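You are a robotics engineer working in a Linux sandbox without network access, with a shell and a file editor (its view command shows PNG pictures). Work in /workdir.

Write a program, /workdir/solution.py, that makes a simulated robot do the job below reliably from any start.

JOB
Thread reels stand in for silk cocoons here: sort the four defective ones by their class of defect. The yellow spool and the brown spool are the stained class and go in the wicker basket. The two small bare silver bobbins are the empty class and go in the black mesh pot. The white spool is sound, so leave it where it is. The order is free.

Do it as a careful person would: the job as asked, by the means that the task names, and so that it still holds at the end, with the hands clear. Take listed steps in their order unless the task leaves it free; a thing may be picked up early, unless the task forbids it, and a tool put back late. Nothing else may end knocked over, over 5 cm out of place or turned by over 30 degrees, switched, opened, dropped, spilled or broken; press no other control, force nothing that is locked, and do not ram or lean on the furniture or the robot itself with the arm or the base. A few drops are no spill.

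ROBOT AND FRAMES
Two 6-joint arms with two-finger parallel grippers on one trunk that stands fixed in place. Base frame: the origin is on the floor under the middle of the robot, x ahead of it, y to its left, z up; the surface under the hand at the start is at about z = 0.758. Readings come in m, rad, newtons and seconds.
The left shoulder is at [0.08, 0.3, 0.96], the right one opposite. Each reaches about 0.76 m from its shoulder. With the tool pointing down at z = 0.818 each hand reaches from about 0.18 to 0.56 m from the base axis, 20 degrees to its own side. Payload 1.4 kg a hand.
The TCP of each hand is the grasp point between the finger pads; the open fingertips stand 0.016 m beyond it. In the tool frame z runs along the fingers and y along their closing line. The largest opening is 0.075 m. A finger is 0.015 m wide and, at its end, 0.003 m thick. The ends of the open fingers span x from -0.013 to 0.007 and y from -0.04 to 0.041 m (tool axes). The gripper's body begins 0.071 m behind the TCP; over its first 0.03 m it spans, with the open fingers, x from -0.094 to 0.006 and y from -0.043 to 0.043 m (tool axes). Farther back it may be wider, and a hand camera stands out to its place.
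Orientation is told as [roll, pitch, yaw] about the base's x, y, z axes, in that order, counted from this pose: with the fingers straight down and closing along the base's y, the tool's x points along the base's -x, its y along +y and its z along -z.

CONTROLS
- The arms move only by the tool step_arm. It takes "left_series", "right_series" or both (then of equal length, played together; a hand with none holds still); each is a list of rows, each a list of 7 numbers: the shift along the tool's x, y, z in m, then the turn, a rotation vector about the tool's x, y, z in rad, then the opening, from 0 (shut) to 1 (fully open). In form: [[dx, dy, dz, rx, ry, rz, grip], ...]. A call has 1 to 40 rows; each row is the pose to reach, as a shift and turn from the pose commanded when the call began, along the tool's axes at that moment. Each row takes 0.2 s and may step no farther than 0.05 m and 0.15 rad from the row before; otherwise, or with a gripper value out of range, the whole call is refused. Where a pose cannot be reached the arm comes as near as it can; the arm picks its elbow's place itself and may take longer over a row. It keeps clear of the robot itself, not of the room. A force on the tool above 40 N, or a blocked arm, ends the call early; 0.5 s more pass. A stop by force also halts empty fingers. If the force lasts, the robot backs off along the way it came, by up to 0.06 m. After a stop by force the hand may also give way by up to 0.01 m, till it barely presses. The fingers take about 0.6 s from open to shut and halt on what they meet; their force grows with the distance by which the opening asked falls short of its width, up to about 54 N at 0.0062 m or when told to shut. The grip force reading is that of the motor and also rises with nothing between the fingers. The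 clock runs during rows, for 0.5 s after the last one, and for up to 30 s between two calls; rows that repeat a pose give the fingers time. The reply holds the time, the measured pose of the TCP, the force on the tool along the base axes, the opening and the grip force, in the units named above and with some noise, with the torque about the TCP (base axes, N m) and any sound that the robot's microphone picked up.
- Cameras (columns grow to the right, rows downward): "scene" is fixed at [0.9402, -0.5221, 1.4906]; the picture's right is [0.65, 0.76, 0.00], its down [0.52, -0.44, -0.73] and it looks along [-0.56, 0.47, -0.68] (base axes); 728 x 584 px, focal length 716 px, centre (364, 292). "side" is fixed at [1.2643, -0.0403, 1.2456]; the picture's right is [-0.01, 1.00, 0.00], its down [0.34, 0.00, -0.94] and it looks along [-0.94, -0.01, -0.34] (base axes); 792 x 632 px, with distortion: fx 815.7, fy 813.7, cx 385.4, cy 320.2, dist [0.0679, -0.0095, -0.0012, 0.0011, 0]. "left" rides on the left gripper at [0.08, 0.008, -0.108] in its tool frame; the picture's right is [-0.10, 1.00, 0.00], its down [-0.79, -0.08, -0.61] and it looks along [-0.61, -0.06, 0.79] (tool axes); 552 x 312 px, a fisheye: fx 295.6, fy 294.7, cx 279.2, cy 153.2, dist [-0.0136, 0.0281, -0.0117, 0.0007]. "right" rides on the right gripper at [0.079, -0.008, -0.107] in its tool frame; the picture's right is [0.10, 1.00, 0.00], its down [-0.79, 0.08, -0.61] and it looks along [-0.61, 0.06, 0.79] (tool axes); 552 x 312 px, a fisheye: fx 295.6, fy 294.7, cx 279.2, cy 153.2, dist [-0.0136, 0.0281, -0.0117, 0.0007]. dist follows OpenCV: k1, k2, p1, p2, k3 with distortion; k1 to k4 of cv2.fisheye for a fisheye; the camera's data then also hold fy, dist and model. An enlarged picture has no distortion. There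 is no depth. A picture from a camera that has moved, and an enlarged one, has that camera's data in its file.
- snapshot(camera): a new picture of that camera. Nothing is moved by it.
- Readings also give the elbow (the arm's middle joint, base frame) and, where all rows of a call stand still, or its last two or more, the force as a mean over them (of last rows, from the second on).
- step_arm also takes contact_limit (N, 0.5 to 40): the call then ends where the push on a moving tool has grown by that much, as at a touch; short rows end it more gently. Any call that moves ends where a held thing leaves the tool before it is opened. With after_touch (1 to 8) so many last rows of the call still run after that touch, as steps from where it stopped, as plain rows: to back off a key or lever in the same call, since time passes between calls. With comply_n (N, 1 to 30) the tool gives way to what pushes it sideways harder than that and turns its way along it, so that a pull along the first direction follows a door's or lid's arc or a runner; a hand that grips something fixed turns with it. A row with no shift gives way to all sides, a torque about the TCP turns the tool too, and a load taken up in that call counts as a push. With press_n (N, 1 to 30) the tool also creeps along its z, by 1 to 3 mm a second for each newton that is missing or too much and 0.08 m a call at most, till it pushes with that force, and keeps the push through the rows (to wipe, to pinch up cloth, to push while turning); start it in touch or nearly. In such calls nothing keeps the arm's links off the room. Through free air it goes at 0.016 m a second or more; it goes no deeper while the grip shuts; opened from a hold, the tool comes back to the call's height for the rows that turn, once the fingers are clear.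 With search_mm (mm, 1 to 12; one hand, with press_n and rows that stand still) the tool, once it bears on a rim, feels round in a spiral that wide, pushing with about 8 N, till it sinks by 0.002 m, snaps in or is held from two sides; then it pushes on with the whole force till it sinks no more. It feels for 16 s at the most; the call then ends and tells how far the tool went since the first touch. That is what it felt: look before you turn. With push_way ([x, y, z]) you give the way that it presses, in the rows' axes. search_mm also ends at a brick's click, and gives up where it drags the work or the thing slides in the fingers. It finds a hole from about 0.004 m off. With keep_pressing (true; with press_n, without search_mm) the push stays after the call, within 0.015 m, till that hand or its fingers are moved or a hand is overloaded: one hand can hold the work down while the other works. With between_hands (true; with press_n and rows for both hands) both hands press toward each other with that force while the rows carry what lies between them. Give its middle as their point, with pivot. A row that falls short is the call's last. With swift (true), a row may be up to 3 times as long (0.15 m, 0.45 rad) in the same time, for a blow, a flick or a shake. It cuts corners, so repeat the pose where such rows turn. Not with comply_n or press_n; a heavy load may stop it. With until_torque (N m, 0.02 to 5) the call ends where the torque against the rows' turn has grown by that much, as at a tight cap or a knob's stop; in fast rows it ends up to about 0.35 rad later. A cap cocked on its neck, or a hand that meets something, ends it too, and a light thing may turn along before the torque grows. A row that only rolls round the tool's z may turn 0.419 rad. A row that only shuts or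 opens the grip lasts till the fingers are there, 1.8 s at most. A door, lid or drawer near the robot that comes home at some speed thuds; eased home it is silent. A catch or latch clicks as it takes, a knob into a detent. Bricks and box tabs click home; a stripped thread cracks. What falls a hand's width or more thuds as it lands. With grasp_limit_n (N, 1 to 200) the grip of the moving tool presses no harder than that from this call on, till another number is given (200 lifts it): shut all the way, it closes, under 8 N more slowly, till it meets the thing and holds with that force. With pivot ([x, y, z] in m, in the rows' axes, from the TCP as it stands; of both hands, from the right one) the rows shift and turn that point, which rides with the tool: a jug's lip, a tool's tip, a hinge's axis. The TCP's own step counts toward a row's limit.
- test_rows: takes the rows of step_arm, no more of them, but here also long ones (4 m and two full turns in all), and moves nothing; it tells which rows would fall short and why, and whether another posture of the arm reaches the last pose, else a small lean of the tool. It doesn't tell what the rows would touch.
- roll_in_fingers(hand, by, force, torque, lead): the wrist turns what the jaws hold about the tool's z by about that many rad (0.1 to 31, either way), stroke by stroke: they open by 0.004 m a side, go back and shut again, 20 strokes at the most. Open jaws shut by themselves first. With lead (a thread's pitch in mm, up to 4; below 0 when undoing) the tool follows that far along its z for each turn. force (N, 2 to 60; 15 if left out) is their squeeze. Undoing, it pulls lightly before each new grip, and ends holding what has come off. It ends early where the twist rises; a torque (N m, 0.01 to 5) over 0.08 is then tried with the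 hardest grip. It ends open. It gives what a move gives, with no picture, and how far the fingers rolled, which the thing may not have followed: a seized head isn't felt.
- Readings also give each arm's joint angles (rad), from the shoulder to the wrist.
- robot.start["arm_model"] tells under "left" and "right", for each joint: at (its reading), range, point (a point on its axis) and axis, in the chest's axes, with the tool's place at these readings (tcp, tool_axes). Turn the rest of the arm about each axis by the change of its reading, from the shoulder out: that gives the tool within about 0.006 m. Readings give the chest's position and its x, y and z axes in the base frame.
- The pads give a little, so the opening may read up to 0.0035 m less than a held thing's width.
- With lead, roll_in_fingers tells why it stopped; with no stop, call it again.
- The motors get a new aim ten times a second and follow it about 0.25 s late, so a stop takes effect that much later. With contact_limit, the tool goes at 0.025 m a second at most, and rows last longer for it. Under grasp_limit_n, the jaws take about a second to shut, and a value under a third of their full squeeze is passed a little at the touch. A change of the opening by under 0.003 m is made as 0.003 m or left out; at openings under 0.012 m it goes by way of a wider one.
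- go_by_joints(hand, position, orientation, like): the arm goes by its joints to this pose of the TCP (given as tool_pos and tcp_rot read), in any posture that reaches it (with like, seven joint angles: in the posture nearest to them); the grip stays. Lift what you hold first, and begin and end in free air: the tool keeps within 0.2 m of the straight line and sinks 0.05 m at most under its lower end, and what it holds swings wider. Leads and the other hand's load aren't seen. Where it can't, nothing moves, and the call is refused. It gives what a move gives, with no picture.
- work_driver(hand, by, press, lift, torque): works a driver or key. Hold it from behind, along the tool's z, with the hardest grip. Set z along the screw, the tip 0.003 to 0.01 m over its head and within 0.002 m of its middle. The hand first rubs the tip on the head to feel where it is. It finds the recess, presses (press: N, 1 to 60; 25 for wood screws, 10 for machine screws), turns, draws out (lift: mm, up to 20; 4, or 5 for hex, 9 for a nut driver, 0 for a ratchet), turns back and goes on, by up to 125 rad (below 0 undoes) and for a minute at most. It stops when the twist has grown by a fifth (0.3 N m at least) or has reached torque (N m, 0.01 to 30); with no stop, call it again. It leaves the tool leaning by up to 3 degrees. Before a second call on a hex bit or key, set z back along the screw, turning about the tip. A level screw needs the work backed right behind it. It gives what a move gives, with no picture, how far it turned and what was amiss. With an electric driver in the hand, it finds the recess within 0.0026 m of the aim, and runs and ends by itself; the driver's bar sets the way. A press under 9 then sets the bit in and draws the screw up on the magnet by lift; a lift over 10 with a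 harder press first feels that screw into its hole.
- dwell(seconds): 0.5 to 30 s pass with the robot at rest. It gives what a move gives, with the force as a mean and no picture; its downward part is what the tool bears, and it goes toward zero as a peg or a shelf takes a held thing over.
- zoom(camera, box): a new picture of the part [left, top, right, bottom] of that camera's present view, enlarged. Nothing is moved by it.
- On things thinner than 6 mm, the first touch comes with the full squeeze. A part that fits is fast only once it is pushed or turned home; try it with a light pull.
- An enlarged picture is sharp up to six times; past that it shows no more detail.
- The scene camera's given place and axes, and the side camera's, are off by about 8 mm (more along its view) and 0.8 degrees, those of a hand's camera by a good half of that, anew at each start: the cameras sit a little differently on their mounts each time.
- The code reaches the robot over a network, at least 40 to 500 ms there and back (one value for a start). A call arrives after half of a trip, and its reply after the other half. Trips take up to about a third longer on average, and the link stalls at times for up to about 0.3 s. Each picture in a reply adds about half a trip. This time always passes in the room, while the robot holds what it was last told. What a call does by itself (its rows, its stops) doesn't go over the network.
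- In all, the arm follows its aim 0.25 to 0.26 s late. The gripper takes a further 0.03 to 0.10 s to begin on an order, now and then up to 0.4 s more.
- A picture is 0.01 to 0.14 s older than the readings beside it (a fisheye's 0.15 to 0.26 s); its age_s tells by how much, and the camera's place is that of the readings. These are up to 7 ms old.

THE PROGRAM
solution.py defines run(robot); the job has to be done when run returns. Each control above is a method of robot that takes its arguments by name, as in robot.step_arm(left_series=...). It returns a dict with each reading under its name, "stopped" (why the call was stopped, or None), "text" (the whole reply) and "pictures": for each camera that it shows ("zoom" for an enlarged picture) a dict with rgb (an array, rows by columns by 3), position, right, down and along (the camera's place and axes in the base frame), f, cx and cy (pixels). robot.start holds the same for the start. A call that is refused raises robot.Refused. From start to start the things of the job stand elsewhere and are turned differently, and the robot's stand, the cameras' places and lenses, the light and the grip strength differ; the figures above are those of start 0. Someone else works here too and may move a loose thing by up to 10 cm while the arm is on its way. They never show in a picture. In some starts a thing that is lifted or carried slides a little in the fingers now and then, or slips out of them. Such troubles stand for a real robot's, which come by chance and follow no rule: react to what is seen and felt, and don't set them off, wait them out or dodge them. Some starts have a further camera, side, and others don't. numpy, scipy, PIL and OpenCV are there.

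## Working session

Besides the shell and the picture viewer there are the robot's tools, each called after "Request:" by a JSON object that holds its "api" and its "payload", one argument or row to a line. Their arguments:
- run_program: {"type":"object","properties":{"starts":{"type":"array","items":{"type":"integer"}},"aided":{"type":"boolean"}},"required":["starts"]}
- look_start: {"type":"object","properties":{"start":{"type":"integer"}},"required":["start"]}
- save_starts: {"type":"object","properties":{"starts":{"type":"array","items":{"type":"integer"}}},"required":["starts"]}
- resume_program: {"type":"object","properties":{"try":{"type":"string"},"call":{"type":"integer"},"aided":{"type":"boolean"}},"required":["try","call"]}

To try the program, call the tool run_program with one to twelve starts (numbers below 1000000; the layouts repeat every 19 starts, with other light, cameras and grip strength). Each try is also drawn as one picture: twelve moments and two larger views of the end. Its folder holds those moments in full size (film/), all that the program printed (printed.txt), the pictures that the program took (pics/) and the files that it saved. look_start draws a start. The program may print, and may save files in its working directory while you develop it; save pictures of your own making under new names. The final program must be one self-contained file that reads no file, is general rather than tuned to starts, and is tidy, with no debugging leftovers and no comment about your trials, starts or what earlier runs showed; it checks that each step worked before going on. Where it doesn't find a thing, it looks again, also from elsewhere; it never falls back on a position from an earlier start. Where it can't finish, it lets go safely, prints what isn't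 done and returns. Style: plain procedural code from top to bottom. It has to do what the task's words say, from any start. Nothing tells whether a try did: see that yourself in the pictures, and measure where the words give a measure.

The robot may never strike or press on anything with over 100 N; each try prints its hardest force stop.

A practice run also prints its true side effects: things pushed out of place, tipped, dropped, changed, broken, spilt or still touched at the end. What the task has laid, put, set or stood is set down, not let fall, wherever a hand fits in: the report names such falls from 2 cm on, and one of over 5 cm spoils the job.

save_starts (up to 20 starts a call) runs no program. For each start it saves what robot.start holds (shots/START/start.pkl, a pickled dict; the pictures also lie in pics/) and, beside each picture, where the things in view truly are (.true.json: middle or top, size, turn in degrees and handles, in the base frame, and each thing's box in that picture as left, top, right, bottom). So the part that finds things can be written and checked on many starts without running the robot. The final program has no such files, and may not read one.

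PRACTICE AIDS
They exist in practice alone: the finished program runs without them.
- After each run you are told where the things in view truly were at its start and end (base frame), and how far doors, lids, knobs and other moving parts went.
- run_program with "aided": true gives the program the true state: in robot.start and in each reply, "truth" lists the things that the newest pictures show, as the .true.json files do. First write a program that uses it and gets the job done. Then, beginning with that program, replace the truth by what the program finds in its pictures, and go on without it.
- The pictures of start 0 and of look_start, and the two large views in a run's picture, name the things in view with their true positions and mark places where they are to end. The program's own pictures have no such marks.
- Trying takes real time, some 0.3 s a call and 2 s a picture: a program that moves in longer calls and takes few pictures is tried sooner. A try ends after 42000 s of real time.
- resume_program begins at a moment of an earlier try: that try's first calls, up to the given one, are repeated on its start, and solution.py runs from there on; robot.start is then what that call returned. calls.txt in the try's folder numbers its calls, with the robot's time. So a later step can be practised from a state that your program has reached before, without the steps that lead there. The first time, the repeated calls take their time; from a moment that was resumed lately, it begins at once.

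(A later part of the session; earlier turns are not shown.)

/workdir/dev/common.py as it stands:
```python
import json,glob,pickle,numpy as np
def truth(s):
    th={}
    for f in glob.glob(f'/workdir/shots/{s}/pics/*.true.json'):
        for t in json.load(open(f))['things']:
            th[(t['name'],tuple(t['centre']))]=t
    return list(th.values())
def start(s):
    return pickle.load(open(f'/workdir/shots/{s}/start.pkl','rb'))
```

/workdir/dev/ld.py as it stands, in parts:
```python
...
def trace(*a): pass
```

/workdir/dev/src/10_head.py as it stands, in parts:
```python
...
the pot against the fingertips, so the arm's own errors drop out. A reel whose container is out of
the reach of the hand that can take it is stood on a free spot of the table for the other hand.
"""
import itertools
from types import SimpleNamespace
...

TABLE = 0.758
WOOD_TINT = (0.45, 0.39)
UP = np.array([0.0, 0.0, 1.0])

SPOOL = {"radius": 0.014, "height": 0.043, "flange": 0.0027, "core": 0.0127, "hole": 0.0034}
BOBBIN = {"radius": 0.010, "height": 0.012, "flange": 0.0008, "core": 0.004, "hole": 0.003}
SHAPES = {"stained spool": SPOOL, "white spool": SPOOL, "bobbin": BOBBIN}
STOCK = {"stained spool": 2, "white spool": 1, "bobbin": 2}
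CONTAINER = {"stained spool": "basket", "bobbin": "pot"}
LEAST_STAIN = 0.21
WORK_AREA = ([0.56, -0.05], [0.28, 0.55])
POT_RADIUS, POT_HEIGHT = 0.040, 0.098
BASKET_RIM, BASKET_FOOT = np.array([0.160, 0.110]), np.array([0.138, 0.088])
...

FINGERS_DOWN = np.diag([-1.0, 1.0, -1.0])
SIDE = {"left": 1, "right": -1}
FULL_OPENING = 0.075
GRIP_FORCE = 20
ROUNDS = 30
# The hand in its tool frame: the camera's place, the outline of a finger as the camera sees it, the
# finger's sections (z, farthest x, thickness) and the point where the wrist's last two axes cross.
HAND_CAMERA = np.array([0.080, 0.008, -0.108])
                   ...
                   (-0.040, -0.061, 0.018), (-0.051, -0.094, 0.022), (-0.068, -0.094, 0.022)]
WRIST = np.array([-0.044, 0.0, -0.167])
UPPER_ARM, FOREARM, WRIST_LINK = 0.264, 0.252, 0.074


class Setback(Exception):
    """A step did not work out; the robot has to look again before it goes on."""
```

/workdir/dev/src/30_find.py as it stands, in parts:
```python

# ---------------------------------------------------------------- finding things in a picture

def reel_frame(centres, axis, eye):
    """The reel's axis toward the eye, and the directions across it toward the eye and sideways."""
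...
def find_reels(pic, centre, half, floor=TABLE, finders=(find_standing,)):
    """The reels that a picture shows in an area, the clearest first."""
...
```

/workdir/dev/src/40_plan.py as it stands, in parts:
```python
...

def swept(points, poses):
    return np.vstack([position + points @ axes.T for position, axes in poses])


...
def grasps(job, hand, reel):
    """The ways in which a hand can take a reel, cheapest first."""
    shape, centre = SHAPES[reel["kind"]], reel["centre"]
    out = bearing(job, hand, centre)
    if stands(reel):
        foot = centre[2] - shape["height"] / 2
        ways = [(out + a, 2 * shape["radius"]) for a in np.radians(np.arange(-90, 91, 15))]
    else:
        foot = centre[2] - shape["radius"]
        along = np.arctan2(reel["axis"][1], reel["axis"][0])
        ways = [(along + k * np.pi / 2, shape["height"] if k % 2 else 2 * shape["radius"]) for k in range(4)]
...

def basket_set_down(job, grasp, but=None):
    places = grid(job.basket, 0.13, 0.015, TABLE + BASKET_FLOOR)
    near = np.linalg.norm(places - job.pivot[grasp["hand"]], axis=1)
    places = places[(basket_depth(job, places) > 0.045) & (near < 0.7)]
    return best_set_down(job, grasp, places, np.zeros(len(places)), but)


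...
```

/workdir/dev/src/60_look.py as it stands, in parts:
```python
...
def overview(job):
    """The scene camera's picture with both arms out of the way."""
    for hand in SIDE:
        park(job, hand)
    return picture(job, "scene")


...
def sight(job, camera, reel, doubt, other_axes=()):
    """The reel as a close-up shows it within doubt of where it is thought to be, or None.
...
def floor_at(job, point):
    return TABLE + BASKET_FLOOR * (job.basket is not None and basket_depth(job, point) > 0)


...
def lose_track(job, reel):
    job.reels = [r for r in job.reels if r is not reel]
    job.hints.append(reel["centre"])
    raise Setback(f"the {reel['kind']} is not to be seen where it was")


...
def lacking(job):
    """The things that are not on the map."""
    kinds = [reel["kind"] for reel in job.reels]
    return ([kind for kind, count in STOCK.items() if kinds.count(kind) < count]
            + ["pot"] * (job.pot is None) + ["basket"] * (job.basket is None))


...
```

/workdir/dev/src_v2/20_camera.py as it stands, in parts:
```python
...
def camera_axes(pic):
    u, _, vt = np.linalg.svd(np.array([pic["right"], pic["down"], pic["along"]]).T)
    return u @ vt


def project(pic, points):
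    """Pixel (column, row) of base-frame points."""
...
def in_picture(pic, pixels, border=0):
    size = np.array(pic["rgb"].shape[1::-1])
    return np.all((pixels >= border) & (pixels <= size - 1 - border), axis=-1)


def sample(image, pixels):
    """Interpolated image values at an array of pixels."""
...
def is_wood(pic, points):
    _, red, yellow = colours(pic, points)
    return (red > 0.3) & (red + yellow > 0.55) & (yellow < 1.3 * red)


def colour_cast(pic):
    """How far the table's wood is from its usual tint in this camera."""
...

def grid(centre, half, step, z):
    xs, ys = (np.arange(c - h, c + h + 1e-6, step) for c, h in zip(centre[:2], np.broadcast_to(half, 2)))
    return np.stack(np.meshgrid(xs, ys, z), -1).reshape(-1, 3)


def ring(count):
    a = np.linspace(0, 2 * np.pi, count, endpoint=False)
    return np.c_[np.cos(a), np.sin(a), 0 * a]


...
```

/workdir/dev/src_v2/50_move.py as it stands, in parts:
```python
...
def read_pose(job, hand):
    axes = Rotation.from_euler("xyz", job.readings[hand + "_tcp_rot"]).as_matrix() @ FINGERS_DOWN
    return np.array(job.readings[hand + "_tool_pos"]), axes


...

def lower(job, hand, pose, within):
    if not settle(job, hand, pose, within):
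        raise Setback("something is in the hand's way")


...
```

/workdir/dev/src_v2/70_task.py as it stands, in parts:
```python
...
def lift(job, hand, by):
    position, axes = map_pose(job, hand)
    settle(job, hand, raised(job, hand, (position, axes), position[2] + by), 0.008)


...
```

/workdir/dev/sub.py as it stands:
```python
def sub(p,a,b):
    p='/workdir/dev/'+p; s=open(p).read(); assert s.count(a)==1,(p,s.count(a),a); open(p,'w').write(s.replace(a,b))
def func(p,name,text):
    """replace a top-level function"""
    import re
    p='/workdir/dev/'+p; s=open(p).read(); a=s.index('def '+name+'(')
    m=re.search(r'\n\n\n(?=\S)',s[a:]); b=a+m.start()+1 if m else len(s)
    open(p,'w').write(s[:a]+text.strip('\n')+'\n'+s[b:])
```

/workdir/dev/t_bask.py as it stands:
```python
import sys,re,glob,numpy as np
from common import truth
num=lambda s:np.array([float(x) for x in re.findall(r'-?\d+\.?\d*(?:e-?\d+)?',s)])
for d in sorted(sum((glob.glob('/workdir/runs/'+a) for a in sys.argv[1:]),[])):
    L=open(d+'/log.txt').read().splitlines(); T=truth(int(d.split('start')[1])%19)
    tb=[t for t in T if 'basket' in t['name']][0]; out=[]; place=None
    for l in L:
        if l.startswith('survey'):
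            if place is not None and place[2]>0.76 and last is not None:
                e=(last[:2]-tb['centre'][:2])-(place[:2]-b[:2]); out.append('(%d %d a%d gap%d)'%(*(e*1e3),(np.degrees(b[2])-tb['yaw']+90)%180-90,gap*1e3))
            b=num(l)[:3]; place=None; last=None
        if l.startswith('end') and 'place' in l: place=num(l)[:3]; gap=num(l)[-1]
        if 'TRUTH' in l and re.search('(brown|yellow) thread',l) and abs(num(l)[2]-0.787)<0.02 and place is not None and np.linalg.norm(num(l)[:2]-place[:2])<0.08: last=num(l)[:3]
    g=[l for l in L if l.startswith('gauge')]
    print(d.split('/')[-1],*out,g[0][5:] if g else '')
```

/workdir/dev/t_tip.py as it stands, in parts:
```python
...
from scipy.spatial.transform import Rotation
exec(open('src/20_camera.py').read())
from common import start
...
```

```bash
cd /workdir/dev; cat src/60_look.py src/70_task.py
```

```text
# ---------------------------------------------------------------- looking

def prepared(job, camera, pic, enlarged=False):
    """A picture with its camera's pose on the map."""
    pic = dict(pic, on_hand=camera in SIDE, enlarged=enlarged, cast=job.cast[camera])
    if camera in SIDE:
        position, axes = map_pose(job, camera)
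        pic["position"], pic["axes"] = position + axes @ job.eye[camera], axes @ job.eye_axes[camera]
    else:
        pic["position"], pic["axes"] = pic["position"] + job.scene_shift, camera_axes(pic)
    return pic


def picture(job, camera):
    return prepared(job, camera, job.robot.snapshot(camera=camera)["pictures"][camera])


def overview(job):
    """The scene camera's picture with both arms out of the way."""
    for hand in SIDE:
        park(job, hand)
    return picture(job, "scene")


def close_up(job, camera, point, radius):
    """An enlarged picture of what lies within radius of a point; None if the point is out of view."""
    view = prepared(job, camera, job.robot.start["pictures"][camera])
    pixel = project(view, point)
    half = radius * view["f"] / np.linalg.norm(point - view["position"])
    if not in_picture(view, pixel, -half / 3):
        return None
    box = np.r_[np.maximum(pixel - half, 0), np.minimum(pixel + half, view["rgb"].shape[1::-1])]
    return prepared(job, camera, job.robot.zoom(camera=camera, box=np.round(box).tolist())["pictures"]["zoom"], True)


def calibrate(job, hand):
    """Finds where the hand's camera really sits from how it sees the open fingers."""
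    position, axes = map_pose(job, hand)
    pic = close_up(job, hand, position, 0.022 + width(job, hand) / 2)
    points, tangents = [], []
    for side in (-1, 1):
        corners = (FINGER_OUTLINE + [0, width(job, hand) / 2, 0]) * [1, side, 1]
        for a, b, count in zip(corners[:-1], corners[1:], (10, 5, 3, 12, 6)):
            points += list(np.linspace(a, b, count + 2)[1:-1])
            tangents += [unit(b - a)] * count
    points, tangents = position + np.array(points) @ axes.T, np.array(tangents) @ axes.T
    seen = np.ones(len(points), bool)
    offsets = grid([0, 0], 0.0108, 0.0012, np.arange(-5, 6) * 0.002) @ pic["axes"].T
    rough = offsets[edge_score(pic, points + offsets[:, None], tangents, seen, 0.0008).argmax()]
    offset, support = fit_outline(pic, lambda o: (points + o, tangents, seen), rough, [0.003] * 3, 0.0015)
    trace("calibrate", hand, (offset @ axes * 1e3).round(1), "support %.2f" % support, "before %.2f" % job.eye_support[hand])
    if support > max(job.eye_support[hand], 0.55):
        job.eye[hand], job.eye_support[hand] = job.eye[hand] - offset @ axes, support


def sight(job, camera, reel, doubt, other_axes=()):
    """The reel as a close-up shows it within doubt of where it is thought to be, or None.

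    A clear outline close to that place counts even where the colours, given as "looks", do not agree.
    """
    shape, centre = SHAPES[reel["kind"]], reel["centre"]
    pic = close_up(job, camera, centre, doubt + 0.012 + shape["height"] / 2)
    if pic is None:
        return None
    places = centre + grid([0, 0], min(doubt, 0.02), 0.0012, 0.0) @ pic["axes"].T
    poses = []
    for axis in (reel["axis"], *other_axes):
        scores = edge_score(pic, *reel_outline(shape, places, axis, pic["position"], 24), 0.0012)
        poses += [(places[i], axis) for i in peaks(places, scores, 0.2, 0.004, 3)]
    if stands(reel):
        poses += find_standing(pic, shape, centre, doubt, centre[2] - shape["height"] / 2)[:4]
    elif doubt > 0.02:
        poses += find_lying(pic, shape, centre, doubt, centre[2] - shape["radius"])[:6]
    best, most = None, 0.0
    for fit in filter(None, (fit_reel(pic, shape, *pose) for pose in poses)):
        aside = np.linalg.norm(np.cross(fit["centre"] - centre, unit(centre - pic["position"])))
        agrees = fit["kind"] == reel["kind"]
        merit = fit["support"] + 0.1 * agrees - 4 * aside
        trace("  fit", fit["kind"], "%.2f aside %.1f" % (fit["support"], aside * 1e3))
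        if fit["support"] > (0.7 if agrees else 0.8) and (agrees or aside < 0.02) and merit > most:
            best, most = dict(fit, kind=reel["kind"], looks=fit["kind"]), merit
    trace("sight", camera, reel["kind"], "doubt", doubt, best and ("dev", ((best["centre"] - centre) * 1e3).round(1), "axis", best["axis"].round(3), "%.2f" % best["support"], best["looks"], best["stain"] and round(float(best["stain"]), 2)))
    return best


def identify(job, camera, rough):
    """A roughly found reel as a close-up shows and names it, ready for the map; None if it is none."""
    seen = sight(job, camera, rough, 0.008)
    if not seen or not seen["looks"] or seen["support"] < 0.76:
        return None
    reel = dict(at_rest(job, dict(seen, kind=seen["looks"])), stain=seen["stain"])
    return None if reel["kind"] == "bobbin" and reel["sorted"] else reel


def align(job, hand, reel, seen, trust):
    """Corrects the arm's shift, and by the share trust its lean, so that the reel as seen falls on the map's."""
    position, axes = map_pose(job, hand)
    in_tool = (seen["centre"] - position) @ axes
    tip = np.cross(UP, seen["axis"] * np.sign(seen["axis"][2]))
    if stands(reel) and np.linalg.norm(tip) < 0.15:
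        job.lean[hand] = job.lean[hand] @ turn(trust * (0.5 if reel["kind"] == "bobbin" else 1) * tip)
    position, axes = map_pose(job, hand)
    job.shift[hand] = job.shift[hand] + position + axes @ in_tool - reel["centre"]
    trace("align", hand, "shift", (job.shift[hand] * 1e3).round(1), "lean", np.degrees(Rotation.from_matrix(job.lean[hand]).as_rotvec()).round(1))


def look_from_above(job, hand, point, but=None, skip=0):
    """Brings the hand's camera to bear on a point, from the first side with a free view, skipping some."""
    poses = []
    for twist in (0.0, 0.6, -0.6, 1.1, -1.1):
        yaw = bearing(job, hand, point) + twist
        position = np.r_[point[:2] - 0.095 * np.array([np.cos(yaw), np.sin(yaw)]), TABLE]
        poses.append(raised(job, hand, (position, tool_axes(yaw, 0.1)), TABLE + 0.155))
    free = [pose for pose in poses if view_clearance(job, pose, point, but) > 0.012] or poses
    travel(job, hand, free[skip % len(free)])
    if job.eye_support[hand] < 0.85:
        calibrate(job, hand)


def approach(job, hand, reel):
    """Finds a mapped reel with the hand's camera and ties the arm to the map by it.

    A large difference counts as the arm's error only if the scene camera shows the reel unmoved,
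    now or in the next survey.
    """
    look_from_above(job, hand, reel["centre"], reel, len(failures_at(job, reel)))
    seen = sight(job, hand, reel, 0.075)
    if not seen:
        lose_track(job, reel)
    place = reel["centre"]
    if distance(seen, reel) > 0.018 and not confirmed(job, place) and not sight(job, "scene", reel, 0.003):
        reel.update(at_rest(job, seen))
        question(job, reel["kind"], place)
    align(job, hand, reel, seen, 0.7)
    job.aligned.add(hand)
    if other(hand) not in job.aligned:
        job.shift[other(hand)] = job.shift[hand] * [1, 1, 0]


# ---------------------------------------------------------------- keeping the map

def distance(reel, another):
    return np.linalg.norm(reel["centre"] - another["centre"])


def floor_at(job, point):
    return TABLE + BASKET_FLOOR * (job.basket is not None and basket_depth(job, point) > 0)


def at_rest(job, seen):
    """A reel for the map: upright or flat, and slid along the line of sight until it rests on the floor."""
    shape = SHAPES[seen["kind"]]
    height = floor_at(job, seen["centre"]) + (shape["height"] / 2 if stands(seen) else shape["radius"])
    ray = seen["centre"] - seen["eye"]
    centre = seen["eye"] + ray * (height - seen["eye"][2]) / ray[2]
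    if seen["kind"] == "bobbin":
        inside = job.pot is not None and np.linalg.norm((centre - job.pot)[:2]) < POT_RADIUS
    else:
        inside = floor_at(job, centre) > TABLE
    return {"kind": seen["kind"], "centre": centre, "axis": UP if stands(seen) else unit(seen["axis"] * [1, 1, 0]),
            "sorted": bool(inside)}


def remember(job, seen):
    """Puts the reels that were seen on the map; of the old ones, those least like them fill up the count."""
    reels = []
    for kind, count in STOCK.items():
        count -= bool(job.grasp and job.grasp["held"]["kind"] == kind)
        new = [reel for reel in seen if reel["kind"] == kind]
        old = [reel for reel in job.reels if reel["kind"] == kind
               and all(distance(reel, n) > 0.018 or reel["sorted"] != n["sorted"] for n in new)]
        old.sort(key=lambda reel: (not reel["sorted"], -min((distance(reel, n) for n in new), default=0)))
        reels += (new + old)[:count]
    job.reels = reels


def lose_track(job, reel):
    job.reels = [r for r in job.reels if r is not reel]
    job.hints.append(reel["centre"])
    raise Setback(f"the {reel['kind']} is not to be seen where it was")


def question(job, name, place):
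    """Breaks off for a new survey because a thing seems to have left its place."""
    job.questioned = place[:2]
    raise Setback(f"the {name} is not where it was")


def confirmed(job, place):
    """Whether this place was questioned and the survey since then has found the thing still there."""
    return np.linalg.norm(place[:2] - job.questioned) < 0.006


def gauge_scene(job):
    """Corrects the scene camera's distance by the size at which it sees the spools, and maps the bare wood."""
    pic = overview(job)
    spools = [sight(job, "scene", reel, 0.008) for reel in find_reels(pic, *WORK_AREA) if reel["kind"] != "bobbin"]
    errors = [spool["centre"][2] - TABLE - SPOOL["height"] / 2 for spool in spools if spool]
    if errors:
        job.scene_shift = -np.median(errors) * pic["axes"][:, 2] / pic["axes"][2, 2]
        pic["position"] = pic["position"] + job.scene_shift
    trace("gauge", np.round(errors, 4), job.scene_shift)
    places = grid([0.6, 0.0], [0.4, 0.7], 0.005, TABLE)
    wood = (in_picture(pic, project(pic, places)) & is_wood(pic, places)).reshape(281, 161).astype(np.uint8)
    job.wood = places[wood.ravel() > 0][:, :2]
    _, patches, sizes, _ = cv2.connectedComponentsWithStats(cv2.erode(wood, np.ones((3, 3))))
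    top = np.isin(patches.ravel(), 1 + np.flatnonzero(sizes[1:, cv2.CC_STAT_AREA] > 300))
    job.table_outline = cv2.convexHull((places[top, :2] * 1000).astype(np.float32))


def survey(job):
    """Brings the map up to date with what the scene camera sees."""
    pic = overview(job)
    basket = find_basket(pic)
    if basket is not None:
        for reel in job.reels:
            if reel["sorted"] and reel["kind"] != "bobbin":
                reel["centre"] = reel["centre"] + np.r_[basket[:2] - job.basket[:2], 0]
        job.basket = basket
    pot, score = find_pot(pic, *WORK_AREA)
    if score > 0.33:
        job.pot = pot
    seen = []
    for rough in find_reels(pic, *WORK_AREA):
        if job.pot is not None and np.linalg.norm((rough["centre"] - job.pot)[:2]) < POT_RADIUS:
            continue
        known = [r for r in job.reels if distance(r, rough) < 0.003 and stands(r)]
        reel = known[0] if known else identify(job, "scene", rough)
        if reel:
            seen.append(reel)
        elif not job.searched:
            job.hints.append(rough["centre"])
    spools = sorted((reel for reel in seen if reel["kind"] != "bobbin"), key=lambda reel: reel.get("stain", 1.0))
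    if len(spools) == 3:
        for reel, kind in zip(spools, ("white spool", "stained spool", "stained spool")):
            reel["kind"] = kind
    remember(job, seen)
    trace("survey", job.basket, job.pot, "%.2f" % score, [(r["kind"][:2], r["centre"].round(3).tolist(), "S" if r["sorted"] else "", "" if stands(r) else "L") for r in job.reels])


def lacking(job):
    """The things that are not on the map."""
    kinds = [reel["kind"] for reel in job.reels]
    return ([kind for kind, count in STOCK.items() if kinds.count(kind) < count]
            + ["pot"] * (job.pot is None) + ["basket"] * (job.basket is None))


def inspect(job, camera, point):
    """Adds to the map what it lacks and a close-up shows round a point, standing or lying."""
    pic = close_up(job, camera, point, 0.12)
    if pic is None:
        return
    if job.pot is None:
        pot, score = find_pot(pic, point, 0.08)
        job.pot = np.r_[pot[:2], TABLE] if score > 0.5 else None
    if job.basket is None and camera in SIDE:
        job.basket = find_basket(picture(job, camera))
    for rough in find_reels(pic, point, 0.085, floor_at(job, point), (find_standing, find_lying)):
        if rough["kind"] in lacking(job) and all(distance(rough, reel) > 0.02 for reel in job.reels):
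            reel = identify(job, camera, rough)
            if reel and reel["kind"] in lacking(job):
                job.reels.append(reel)
                trace("found", camera, job.reels[-1])


def search(job):
    """Looks for what the map lacks, from the likeliest places outward, with the scene camera and the hands."""
    hints = np.array([[*hint[:2], TABLE] for hint in job.hints or [WORK_AREA[0]]])
    cells = np.vstack([hints, grid(*WORK_AREA, 0.14, TABLE)])
    far = np.linalg.norm(cells[:, None] - hints, axis=2).min(1)
    for (low, high), by_hand in itertools.product(((0, 0.01), (0.01, 0.22), (0.22, 2)), (False, True)):
        for i in sorted(np.flatnonzero((far >= low) & (far < high)), key=lambda i: (by_hand and cells[i, 1] > 0.05, far[i])):
            if not lacking(job):
                return
            hand = "left" if cells[i, 1] > 0.05 else "right"
            park(job, other(hand))
            if not by_hand:
                park(job, hand)
                inspect(job, "scene", cells[i])
                continue
            if not job.aligned and job.reels:
                approach(job, hand, min(job.reels, key=lambda reel: np.linalg.norm(reel["centre"] - job.pivot[hand])))
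            job.opening[hand] = 0.06
            look_from_above(job, hand, cells[i])
            inspect(job, hand, cells[i])


# ---------------------------------------------------------------- the steps of the job

def pick(job, reel, grasp):
    """Takes a reel, correcting the hand by its camera all the way down."""
    hand, (position, axes) = grasp["hand"], grasp["pose"]
    park(job, other(hand))
    job.opening[hand] = grasp["opening"]
    over = position + (grasp["rise"] + 0.012) * UP
    near = raised(job, hand, (over + axes @ [0.018, 0, -0.024], axes), over[2] + 0.025)
    try:
        approach(job, hand, reel)
        travel(job, hand, near, 0.02)
        for pose, within, doubt, trust in ((near, 0.008, 0.02, 0.7), ((over, axes), 0.003, 0.012, 0.7),
                                           (grasp["pose"], 0.003, 0.008, 0.0)):
            lower(job, hand, pose, within)
            seen = sight(job, hand, reel, doubt)
            if not seen or distance(seen, reel) > doubt:
                lose_track(job, reel)
            align(job, hand, reel, seen, trust)
        lower(job, hand, grasp["pose"], [0.003, 0.003, 0.0015 if reel["kind"] == "bobbin" else 0.003])
        set_grip(job, hand, 0.0, grasp_limit_n=GRIP_FORCE)
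        if abs(width(job, hand) - grasp["width"]) > 0.005:
            set_grip(job, hand, grasp["opening"])
            raise Setback(f"the fingers missed the {reel['kind']}")
    except Setback:
        job.failures.append({"centre": reel["centre"], "hand": hand, "yaw": grasp["yaw"]})
        raise
    place = np.r_[reel["centre"][:2], floor_at(job, reel["centre"])]
    job.grasp = dict(grasp, attempts=0, origin={"pose": grasp["pose"], "place": place, "yaw": grasp["yaw"]})
    job.reels = [r for r in job.reels if r is not reel]


def check_hold(job):
    """Makes sure that the reel is still in the fingers."""
    hand, kind = job.grasp["hand"], job.grasp["held"]["kind"]
    if width(job, hand) < 0.006:
        job.grasp = None
        job.hints.append(map_pose(job, hand)[0])
        raise Setback(f"the {kind} slipped out of the fingers")


def measure_hold(job):
    """Measures how the reel sits in the fingers, and the lean of the hand that brings it back as it stood."""
    check_hold(job)
    grasp, held = job.grasp, job.grasp["held"]
    position, axes = map_pose(job, grasp["hand"])
    reel = dict(held, centre=position + axes @ held["centre"], axis=axes @ held["axis"])
    seen = sight(job, grasp["hand"], reel, 0.015, [axes @ turn([0, a, 0]) @ held["axis"] for a in (-0.3, 0.3)])
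    if seen and abs((seen["centre"] - position) @ axes[:, 1]) < 0.008:
        axis = seen["axis"] @ axes * np.sign(seen["axis"] @ reel["axis"])
        grasp["tilt"] = np.clip(grasp["tilt"] + np.arcsin(np.cross(held["axis"], axis)[1]), 0.0, 0.95)
        grasp["held"] = dict(held, centre=(seen["centre"] - position) @ axes, axis=axis)
        trace("held", ((grasp["held"]["centre"] - held["centre"]) * 1e3).round(1), "tilt %.0f" % np.degrees(grasp["tilt"]))


def let_go(job):
    """Opens the fingers a little; returns the reel as it was held last."""
    check_hold(job)
    hand, held = job.grasp["hand"], job.grasp["held"]
    position, axes = map_pose(job, hand)
    job.grasp = None
    job.hints.append(position)
    set_grip(job, hand, width(job, hand) + 0.016)
    centre = position + axes @ held["centre"]
    return dict(held, centre=centre, axis=axes @ held["axis"], eye=centre + UP)


def lift(job, hand, by):
    position, axes = map_pose(job, hand)
    settle(job, hand, raised(job, hand, (position, axes), position[2] + by), 0.008)


def set_down(job, end):
    """Lowers the held reel until the table or the basket's floor bears it, and lets go."""
    grasp, hand = job.grasp, job.grasp["hand"]
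    position, axes = end["pose"]
    into_basket = floor_at(job, end["place"]) > TABLE
    travel(job, hand, raised(job, hand, end["pose"], position[2] + (0.115 if into_basket else 0.03)))
    if into_basket and not confirmed(job, job.basket):
        basket = find_basket(picture(job, "scene"))
        trace("basket check", basket is not None and ((basket[:2] - job.basket[:2]) * 1e3).round())
        if basket is not None and np.linalg.norm(basket[:2] - job.basket[:2]) > 0.025:
            question(job, "basket", job.basket)
    play(job, hand, [raised(job, hand, end["pose"], position[2] + 0.035)], 0.015)
    measure_hold(job)
    axes = tool_axes(end["yaw"], grasp["tilt"])
    position = resting_pose(grasp["held"], end["place"], axes)[0]
    lower(job, hand, (position + 0.012 * UP, axes), 0.005)
    for _ in range(4):
        before = map_pose(job, hand)[0][2]
        step(job, hand, np.zeros((6, 6)), press_n=2, push_way=(-UP @ map_pose(job, hand)[1]).tolist())
        height = map_pose(job, hand)[0][2]
        if height < position[2] - 0.025:
            raise Setback("nothing bears the reel")
        if height > before - 0.002:
            break
    trace("down", round((height - position[2]) * 1e3, 1))
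    reel = let_go(job)
    lift(job, hand, 0.04)
    if not into_basket:
        job.relays.append(end["place"])
        reel = sight(job, hand, reel, 0.015)
        if not reel:
            raise Setback(f"the {grasp['held']['kind']} did not stay as it was set down")
    job.reels.append(at_rest(job, reel))
    job.hints.pop()


def drop_in_pot(job, end):
    """Brings the held bobbin inside the pot's rim, checked by the hand's camera, and lets go."""
    grasp, hand = job.grasp, job.grasp["hand"]
    axes = tool_axes(end["yaw"], min(end["tilt"], 0.8))
    look = raised(job, hand, (job.pot + (POT_HEIGHT + 0.04) * UP - axes @ grasp["held"]["centre"], axes), TABLE)
    travel(job, hand, look, 0.02)
    settle(job, hand, look, 0.008)
    pot, score = find_pot(picture(job, hand), job.pot, 0.025 if confirmed(job, job.pot) else 0.1)
    trace("pot", ((pot - job.pot) * 1e3).round(1), "%.2f" % score, "tilt %.0f" % np.degrees(end["tilt"]))
    if score > 0.45 and np.linalg.norm((pot - job.pot)[:2]) < 0.03:
        job.shift[hand] = job.shift[hand] + pot - job.pot
    elif not confirmed(job, job.pot):
        question(job, "pot", job.pot)
    measure_hold(job)
    position, axes = (pot_release(job, grasp, [end["twist"]], [end["tilt"]]) or end)["pose"]
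    travel(job, hand, raised(job, hand, (position, axes), position[2] + 0.04), 0.015)
    for height in (0.025, 0.0):
        lower(job, hand, (position + height * UP, axes), 0.004)
    let_go(job)
    lift(job, hand, 0.04)
    job.reels.append({"kind": "bobbin", "centre": job.pot + 0.01 * UP, "axis": UP, "sorted": True})
    job.hints.pop()


def deliver(job):
    """Takes the held reel to its container, or to the other hand's reach, or else back onto the table."""
    grasp, hand = job.grasp, job.grasp["hand"]
    grasp["attempts"] += 1
    settle(job, hand, raised(job, hand, map_pose(job, hand), TABLE + 0.06), 0.012)
    measure_hold(job)
    end = grasp["attempts"] <= 3 and best_end(job, grasp) or table_set_down(job, grasp, hand) or grasp["origin"]
    trace("end", end and {k: v for k, v in end.items() if k != "pose"})
    (set_down if "place" in end else drop_in_pot)(job, end)


def sort_next(job):
    """Moves one reel on its way; returns whether there was one that could be moved."""
    if not job.grasp:
        if lacking(job) and (job.hints or not job.searched):
            search(job)
        job.hints, job.searched = [], True
        reel, grasp = next_move(job)
        if not grasp:
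            return False
        job.tries[reel["kind"]] += 1
        pick(job, reel, grasp)
    deliver(job)
    return True


def new_job(robot):
    pictures = robot.start["pictures"]
    job = SimpleNamespace(
        robot=robot, readings=robot.start, opening=dict.fromkeys(SIDE, FULL_OPENING), grasp=None,
        reels=[], pot=None, basket=None, wood=None, table_outline=None,
        hints=[], searched=False, failures=[], relays=[], tries=dict.fromkeys(STOCK, 0), questioned=np.zeros(2),
        shift={hand: np.zeros(3) for hand in SIDE}, lean={hand: np.eye(3) for hand in SIDE}, aligned=set(),
        pivot={hand: np.array([0.06, 0.3 * side, 0.96]) for hand, side in SIDE.items()},
        eye={hand: HAND_CAMERA * [1, side, 1] for hand, side in SIDE.items()}, eye_support=dict.fromkeys(SIDE, 0.0),
        scene_shift=np.zeros(3), cast={camera: colour_cast(pic) for camera, pic in pictures.items()})
    job.eye_axes = {hand: read_pose(job, hand)[1].T @ camera_axes(pictures[hand]) for hand in SIDE}
    return job


def wind_up(job):
    """Puts back a reel that is still held, moves the hands clear and tells what is not done."""
    for _ in range(3):
        try:
            if job.grasp:
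                set_down(job, job.grasp["origin"])
            for hand in SIDE:
                park(job, hand)
            break
        except (Setback, job.robot.Refused):
            continue
    for kind, container in CONTAINER.items():
        missing = STOCK[kind] - sum(reel["kind"] == kind and reel["sorted"] for reel in job.reels)
        if missing:
            print(f"Not done: {missing} {kind} not in the {container}.")


def run(robot):
    job = new_job(robot)
    for _ in range(ROUNDS):
        try:
            if job.wood is None:
                gauge_scene(job)
            if job.grasp:
                set_grip(job, job.grasp["hand"], 0.0)
                check_hold(job)
            survey(job)
            if not sort_next(job):
                break
        except (Setback, robot.Refused) as trouble:
            trace("SETBACK", trouble)
            print(f"Looking again: {trouble}"[:70]) # trace(
    wind_up(job)
```

```bash
cd /workdir/dev; cat devtrace.py; cat st.py; cat lg.sh; python3 st.py '016_*'; python3 t_bask.py '016_*'
```

```text
# ---- development only
import time as _time, pickle as _pickle
_log = open("log.txt", "w")
_last = {}
np.set_printoptions(precision=4, suppress=True, linewidth=200)
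def trace(*a):
    print(" ".join(str(x) for x in a).replace("np.float64", "").replace("array", ""), file=_log, flush=True)
FAKE = False
_J = []
_new_job = new_job
def new_job(robot):
    _J.append(_new_job(robot)); return _J[0]
class _Spy:
    def __init__(s, r):
        s.r = r; s.start = r.start; s.Refused = r.Refused; s.n = 0; s.k = 0; s.slips = 0; s.rng = np.random.default_rng(int(r.start['pictures']['scene']['rgb'].sum())); s.note(r.start)
    def note(s, rep):
        for t in rep.get("truth") or []:
            if any(w in t["name"] for w in ("spool", "bobbin", "pot", "basket")) and "centre" in t:
                c = np.array(t["centre"]); old = _last.setdefault(t["name"], [])
                if not any(np.linalg.norm(c - o) < 0.002 for o in old):
                    old.append(c); trace("   TRUTH", t["name"], c, t.get("yaw"))
        if rep.get("sound") or "hear" in rep.get("text", "").lower() or "sound" in rep.get("text", "").lower():
            trace("   SOUND", rep.get("sound"), [l for l in rep["text"].splitlines() if "sound" in l.lower() or "hear" in l.lower()])
    def __getattr__(s, name):
        def call(**kw):
            if FAKE and name == "step_arm" and _J and _J[0].grasp and "press_n" not in kw:
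                g = _J[0].grasp; key = g["hand"] + "_series"
                if "fake" not in g:
                    g["fake"] = s.rng.integers(3, 22) if s.slips < 2 and s.rng.random() < 0.5 else 1e9
                rows = kw.get(key)
                if rows and rows[-1][6] == 0:
                    if g["fake"] < len(rows):
                        k = int(g["fake"]); g["fake"] = 1e9; s.slips += 1
                        rep = s.r.step_arm(**{key: rows[:k] + [r[:6] + [0.7] for r in (rows + rows[-1:] * 2)[k:k + 3]]}); s.n += 1
                        trace("FAKE SLIP", rep[g["hand"] + "_tool_pos"]); s.note(rep)
                        return dict(rep, stopped="fake slip")
                    g["fake"] -= len(rows)
            rep = getattr(s.r, name)(**kw); s.n += 1
            if name in ("zoom", "snapshot"):
                s.k += 1; trace("  [call %d pic %d %s %s]" % (s.n, s.k, name, kw))
            s.note(rep); return rep
        return call
_prepared = prepared
_pics = []
def prepared(job, camera, pic, enlarged=False):
    out = _prepared(job, camera, pic, enlarged)
    if pic is not job.robot.start["pictures"][camera]:
        rec = {k: v for k, v in out.items() if k != "rgb"}
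        rec.update(camera=camera, n=job.robot.k, call=job.robot.n, jpg=cv2.imencode(".png", pic["rgb"])[1].tobytes() if False else None,
                   tool={h: map_pose(job, h) for h in SIDE}, width={h: width(job, h) for h in SIDE})
        _pics.append(rec)
    return out
_sight = sight
_sights = []
def sight(job, camera, reel, doubt, other_axes=()):
    k = job.robot.k
    out = _sight(job, camera, reel, doubt, other_axes)
    if job.robot.k > k: _sights.append(dict(n=job.robot.k, camera=camera, reel=dict(reel), doubt=doubt, other_axes=other_axes, out=out))
    return out
_run = run
def run(robot):
    t0 = _time.process_time()
    try:
        _run(_Spy(robot))
    except Exception:
        import traceback; trace(traceback.format_exc()); print("EXC", traceback.format_exc()[-300:])
    trace("cpu", round(_time.process_time() - t0))
    _pickle.dump(_pics, open("pics.pkl", "wb")); _pickle.dump(_sights, open("sights.pkl", "wb"))
import sys,re,glob,numpy as np
num=lambda s:np.array([float(x) for x in re.findall(r'-?\d+\.?\d*(?:e-?\d+)?',s)])
for d in sorted(sum((glob.glob('/workdir/runs/'+a) for a in sys.argv[1:]),[])):
    L=open(d+'/log.txt').read().splitlines()
    F=[np.linalg.norm(num(l.split('F')[1])[:3]) for l in L if l.startswith('step')]
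    g=lambda p:[l for l in L if l.startswith(p)]
    print(d.split('/')[-1],'F%.0f'%max(F),'uns',[l[10:] for l in g('unsettled')],'down',[l[5:] for l in g('down')],'pot',[l.split()[-3] for l in g('pot ')],'bask',[l[13:] for l in g('basket check')],
      'None',sum(l.endswith('None') for l in g('sight')),'minsup',min(float(re.search(r"'(\d\.\d\d)'",l).group(1)) for l in g('sight') if not l.endswith('None')),'cal',[l.split()[-3] for l in g('calibrate')],L[-1])
#!/bin/bash
# lg.sh run pattern : compact log
for d in "${@:2}"; do echo "== $d"; grep -E "$1" /workdir/runs/$d/log.txt | cut -c1-${W:-190}; done
016_start42 F14 uns [] down ['-0.4', '0.6', '-4.3', '-1.5'] pot ['0.77', '0.82'] bask ['[ 1. -1.]', '[ 0. -0.]'] None 2 minsup 0.73 cal ['0.93', '0.96'] cpu 59
016_start44 F14 uns [] down ['-0.0', '0.6', '1.7', '0.7'] pot ['0.53', '0.60'] bask ['[0. 0.]', '[ 0. -0.]'] None 2 minsup 0.7 cal ['0.99', '1.00'] cpu 80
016_start45 F13 uns [] down ['0.7', '-1.7', '-3.7'] pot ['0.66', '0.66'] bask ['[0. 0.]', 'False'] None 0 minsup 0.84 cal ['0.88', '0.96'] cpu 48
016_start52 F15 uns [] down ['1.5', '-2.8', '-2.3'] pot ['0.73', '0.74'] bask ['[0. 0.]', '[1. 1.]'] None 1 minsup 0.77 cal ['0.97', '0.99'] cpu 59
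016_start66 F16 uns [] down ['1.1', '-1.5', '1.8', '-0.9'] pot ['0.68', '0.75'] bask ['[1. 1.]', '[0. 0.]'] None 1 minsup 0.77 cal ['0.93', '0.96'] cpu 59
016_start90 F13 uns [] down ['1.9', '-2.8', '-0.0'] pot ['0.74', '0.74'] bask ['[0. 0.]', '[0. 0.]'] None 1 minsup 0.83 cal ['0.99', '0.81', '0.81'] cpu 61
016_start42 (7 8 a0 gap39) (6 4 a0 gap34)  [0.0062 0.008  0.0082] [-0.0046  0.0093 -0.008 ]
016_start44 (1 -7 a0 gap29) (2 -4 a0 gap30)  [0.     0.0006] [-0.0002 -0.0002 -0.0003]
016_start45 (-3 4 a0 gap44) (0 2 a0 gap36)  [ 0.0006 -0.0018 -0.001 ] [0.0006 0.0009 0.001 ]
016_start52 (-1 3 a0 gap25) (4 2 a0 gap17)  [-0.0202 -0.0192 -0.0186] [0.0019 0.0183 0.0192]
016_start66 (4 4 a0 gap34) (8 2 a0 gap39)  [0.0157 0.0176 0.0187] [-0.0179 -0.0214 -0.0176]
016_start90 (0 -1 a0 gap27) (7 1 a0 gap17)  [0.0047 0.0037 0.003 ] [-0.0011 -0.0036 -0.0037]
```

```bash
cd /workdir/dev; cp -r src src_v3; cat sub.py; python3 -c "import pyflakes; print(pyflakes.__version__)"; cat src/*.py | grep -v '^\s*trace(\|# trace($' | awk 'length>120{print NR": "length": "$0}'; grep -h SOUND ../runs/016_*/log.txt | sort | uniq -c | head; python3 - <<'E'
import json,glob,numpy as np
z=[]
for s in range(99):
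    f=glob.glob(f'/workdir/shots/{s}/pics/*scene*.true.json') or glob.glob(f'/workdir/shots/{s}/**/*scene*.true.json',recursive=True)
    if not f: continue
    T=json.load(open(f[0]))
    T=T if isinstance(T,list) else T.get('things',T)
    for t in T:
        if 'white' in t['name'] and 'spool' in t['name']: z.append(t['centre'][2])
print(len(z),np.min(z),np.max(z))
E
```

```text
def sub(p,a,b):
    p='/workdir/dev/'+p; s=open(p).read(); assert s.count(a)==1,(p,s.count(a),a); open(p,'w').write(s.replace(a,b))
def func(p,name,text):
    """replace a top-level function"""
    import re
    p='/workdir/dev/'+p; s=open(p).read(); a=s.index('def '+name+'(')
    m=re.search(r'\n\n\n(?=\S)',s[a:]); b=a+m.start()+1 if m else len(s)
    open(p,'w').write(s[:a]+text.strip('\n')+'\n'+s[b:])
419: 122:     middle = places[np.argmax(sample(cv2.blur(np.maximum(votes, 0), (71, 71), borderType=cv2.BORDER_CONSTANT), pixels / 2)
1084: 125:         for i in sorted(np.flatnonzero((far >= low) & (far < high)), key=lambda i: (by_hand and cells[i, 1] > 0.05, far[i])):
      1    SOUND None ['heard: thud']
99 0.779 0.779Traceback (most recent call last):
  File "<string>", line 1, in <module>
    import pyflakes; print(pyflakes.__version__)
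    ^^^^^^^^^^^^^^^
ModuleNotFoundError: No module named 'pyflakes'
```

```bash
cd /workdir/dev; python3 - <<'E'
from sub import sub, func
# head
sub('src/10_head.py','''the reach of the hand that can take it is stood on a free spot of the table for the other hand.
"""''','''the reach of the hand that can take it is stood on a free spot of the table for the other hand.
Lengths are in metres and angles in radians.
"""''')
sub('src/10_head.py','''TABLE = 0.758
WOOD_TINT = (0.45, 0.39)
UP = np.array([0.0, 0.0, 1.0])

SPOOL''','''UP = np.array([0.0, 0.0, 1.0])

# The table: its height, the tint of its wood, and the middle and half size of the area that is searched.
TABLE = 0.758
WOOD_TINT = (0.45, 0.39)
WORK_AREA = ([0.56, -0.05], [0.28, 0.55])

# The things. The yellow and the brown spool are one class: their thread is tinted by LEAST_STAIN or more.
SPOOL''')
sub('src/10_head.py','''LEAST_STAIN = 0.21
WORK_AREA = ([0.56, -0.05], [0.28, 0.55])
''','''LEAST_STAIN = 0.21
''')
sub('src/10_head.py','''FINGERS_DOWN = np.diag([-1.0, 1.0, -1.0])
SIDE = {"left": 1, "right": -1}
FULL_OPENING = 0.075
GRIP_FORCE = 20
ROUNDS = 30
# The hand''','''# The robot.
FINGERS_DOWN = np.diag([-1.0, 1.0, -1.0])
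SIDE = {"left": 1, "right": -1}
FULL_OPENING = 0.075
GRIP_FORCE = 20
UPPER_ARM, FOREARM, WRIST_LINK = 0.264, 0.252, 0.074

# The hand''')
sub('src/10_head.py','''WRIST = np.array([-0.044, 0.0, -0.167])
UPPER_ARM, FOREARM, WRIST_LINK = 0.264, 0.252, 0.074
''','''WRIST = np.array([-0.044, 0.0, -0.167])

ROUNDS = 30
''')
# camera
sub('src/20_camera.py','''def grid(centre, half, step, z):
''','''def grid(centre, half, step, z):
    """Evenly spaced points within half of a centre in x and y, at one height or several."""
''')
sub('src/20_camera.py','''def ring(count):
''','''def ring(count):
    """Level unit vectors all round."""
''')
# find
sub('src/30_find.py','''# ---------------------------------------------------------------- finding things in a picture
''','''# ---------------------------------------------------------------- finding things in a picture
# A reel is a dict with its kind, its centre and its axis.
''')
sub('src/35_containers.py','''    middle = places[np.argmax(sample(cv2.blur(np.maximum(votes, 0), (71, 71), borderType=cv2.BORDER_CONSTANT), pixels / 2)
                              * in_picture(pic, pixels))]
''','''    density = cv2.blur(np.maximum(votes, 0), (71, 71), borderType=cv2.BORDER_CONSTANT)
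    middle = places[np.argmax(sample(density, pixels / 2) * in_picture(pic, pixels))]
''')
# plan
sub('src/40_plan.py','''def swept(points, poses):
''','''def swept(points, poses):
    """Where points of the tool frame come to lie at each of the poses."""
''')
sub('src/40_plan.py','''def basket_set_down(job, grasp, but=None):
''','''def basket_set_down(job, grasp, but=None):
    """A set-down on the basket's floor, well inside its wall."""
''')
sub('src/40_plan.py','''    """The ways in which a hand can take a reel, cheapest first."""
''','''    """The ways in which a hand can take a reel, cheapest first; "held" is the reel in the tool frame."""
''')
# move
sub('src/50_move.py','''def lower(job, hand, pose, within):
''','''def lower(job, hand, pose, within):
    """Moves slowly to a pose that has to be reached."""
''')
# look
func('src/60_look.py','gauge_scene','''
def gauge_scene(job):
    """Corrects the scene camera's distance by the size at which it sees the spools, and maps the bare wood."""
    pic = overview(job)
    spools = [sight(job, "scene", reel, 0.008) for reel in find_reels(pic, *WORK_AREA) if reel["kind"] != "bobbin"]
    errors = [spool["centre"][2] - TABLE - SPOOL["height"] / 2 for spool in spools if spool]
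    if errors:
        correction = -np.median(errors) * pic["axes"][:, 2] / pic["axes"][2, 2]
        job.scene_shift, pic["position"] = job.scene_shift + correction, pic["position"] + correction
    trace("gauge", np.round(errors, 4), job.scene_shift)
    places = grid([0.6, 0.0], [0.4, 0.7], 0.005, TABLE)
    wood = in_picture(pic, project(pic, places)) & is_wood(pic, places)
    mask = wood.reshape(-1, len(np.unique(places[:, 0]))).astype(np.uint8)
    _, patches, sizes, _ = cv2.connectedComponentsWithStats(cv2.erode(mask, np.ones((3, 3))))
    top = np.isin(patches.ravel(), 1 + np.flatnonzero(sizes[1:, cv2.CC_STAT_AREA] > 300))
    if not top.any():
        raise Setback("the table is not to be seen")
    job.wood = places[wood, :2]
    job.table_outline = cv2.convexHull((places[top, :2] * 1000).astype(np.float32))
''')
sub('src/60_look.py','''        for i in sorted(np.flatnonzero((far >= low) & (far < high)), key=lambda i: (by_hand and cells[i, 1] > 0.05, far[i])):
            if not lacking(job):
                return
            hand = "left" if cells[i, 1] > 0.05 else "right"
''','''        band = np.flatnonzero((far >= low) & (far < high))
        for i in sorted(band, key=lambda i: (by_hand and on_left[i], far[i])):
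            if not lacking(job):
                return
            hand = "left" if on_left[i] else "right"
''')
sub('src/60_look.py','''    far = np.linalg.norm(cells[:, None] - hints, axis=2).min(1)
''','''    far = np.linalg.norm(cells[:, None] - hints, axis=2).min(1)
    on_left = cells[:, 1] > 0.05
''')
sub('src/60_look.py','''def lose_track(job, reel):
''','''def lose_track(job, reel):
    """Takes a reel off the map and breaks off, so that it is searched for from that place outward."""
''')
sub('src/60_look.py','''def floor_at(job, point):
''','''def floor_at(job, point):
    """The height of the table or, inside the basket, of its floor."""
''')
# task
sub('src/70_task.py','''def lift(job, hand, by):
''','''def lift(job, hand, by):
    """Takes the hand straight up from what it has let go."""
''')
func('src/70_task.py','new_job','''
def new_job(robot):
    """All that is known about the robot and the table; at first, nothing about the things on it."""
    pictures = robot.start["pictures"]
    job = SimpleNamespace(
        # The arms and what they hold.
        robot=robot, readings=robot.start, opening=dict.fromkeys(SIDE, FULL_OPENING), grasp=None,
        pivot={hand: np.array([0.06, 0.3 * side, 0.96]) for hand, side in SIDE.items()},
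        # The map.
        reels=[], pot=None, basket=None, wood=None, table_outline=None,
        # The errors of the arms and the cameras, as far as they are measured.
        shift={hand: np.zeros(3) for hand in SIDE}, lean={hand: np.eye(3) for hand in SIDE}, aligned=set(),
        eye={hand: HAND_CAMERA * [1, side, 1] for hand, side in SIDE.items()}, eye_support=dict.fromkeys(SIDE, 0.0),
        scene_shift=np.zeros(3), cast={camera: colour_cast(pic) for camera, pic in pictures.items()},
        # Where lost things may be, and what has been tried.
        hints=[], searched=False, questioned=np.zeros(2), failures=[], relays=[], tries=dict.fromkeys(STOCK, 0))
    job.eye_axes = {hand: read_pose(job, hand)[1].T @ camera_axes(pictures[hand]) for hand in SIDE}
    return job
''')
sub('src/70_task.py','''            trace("SETBACK", trouble)
            print(f"Looking again: {trouble}"[:70]) # trace(
''','''            trace("SETBACK", trouble)
            print(f"Looking again: {trouble}")
''')
sub('src/70_task.py','''        except (Setback, job.robot.Refused):
            continue
''','''        except (Setback, job.robot.Refused) as trouble:
            print(f"Held up while moving clear: {trouble}")
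''')
E
./build.sh fake; python3 t_scene.py 0 6 2>&1 | tail -8
```

```text
1411 ../solution.py
0 miss [] false [(bob, 0.61)] W[0.0] S[0.43, 0.35] off 18 pot 4 0.70 basket 9 1
3 miss [] false [(bob, 0.56)] W[0.04] S[0.55, 0.4] off 30 pot 7 0.47 basket 16 2
4 miss [] false [(bob, 0.56)] W[0.02] S[0.4, 0.3] off 13 pot 3 0.60 basket 3 0
5 miss [] false [] W[0.06] S[0.32, 0.49] off 24 pot 4 0.61 basket 14 0
[0.    0.045 0.09  0.1  ] [0.3   0.311 0.4  ]
```

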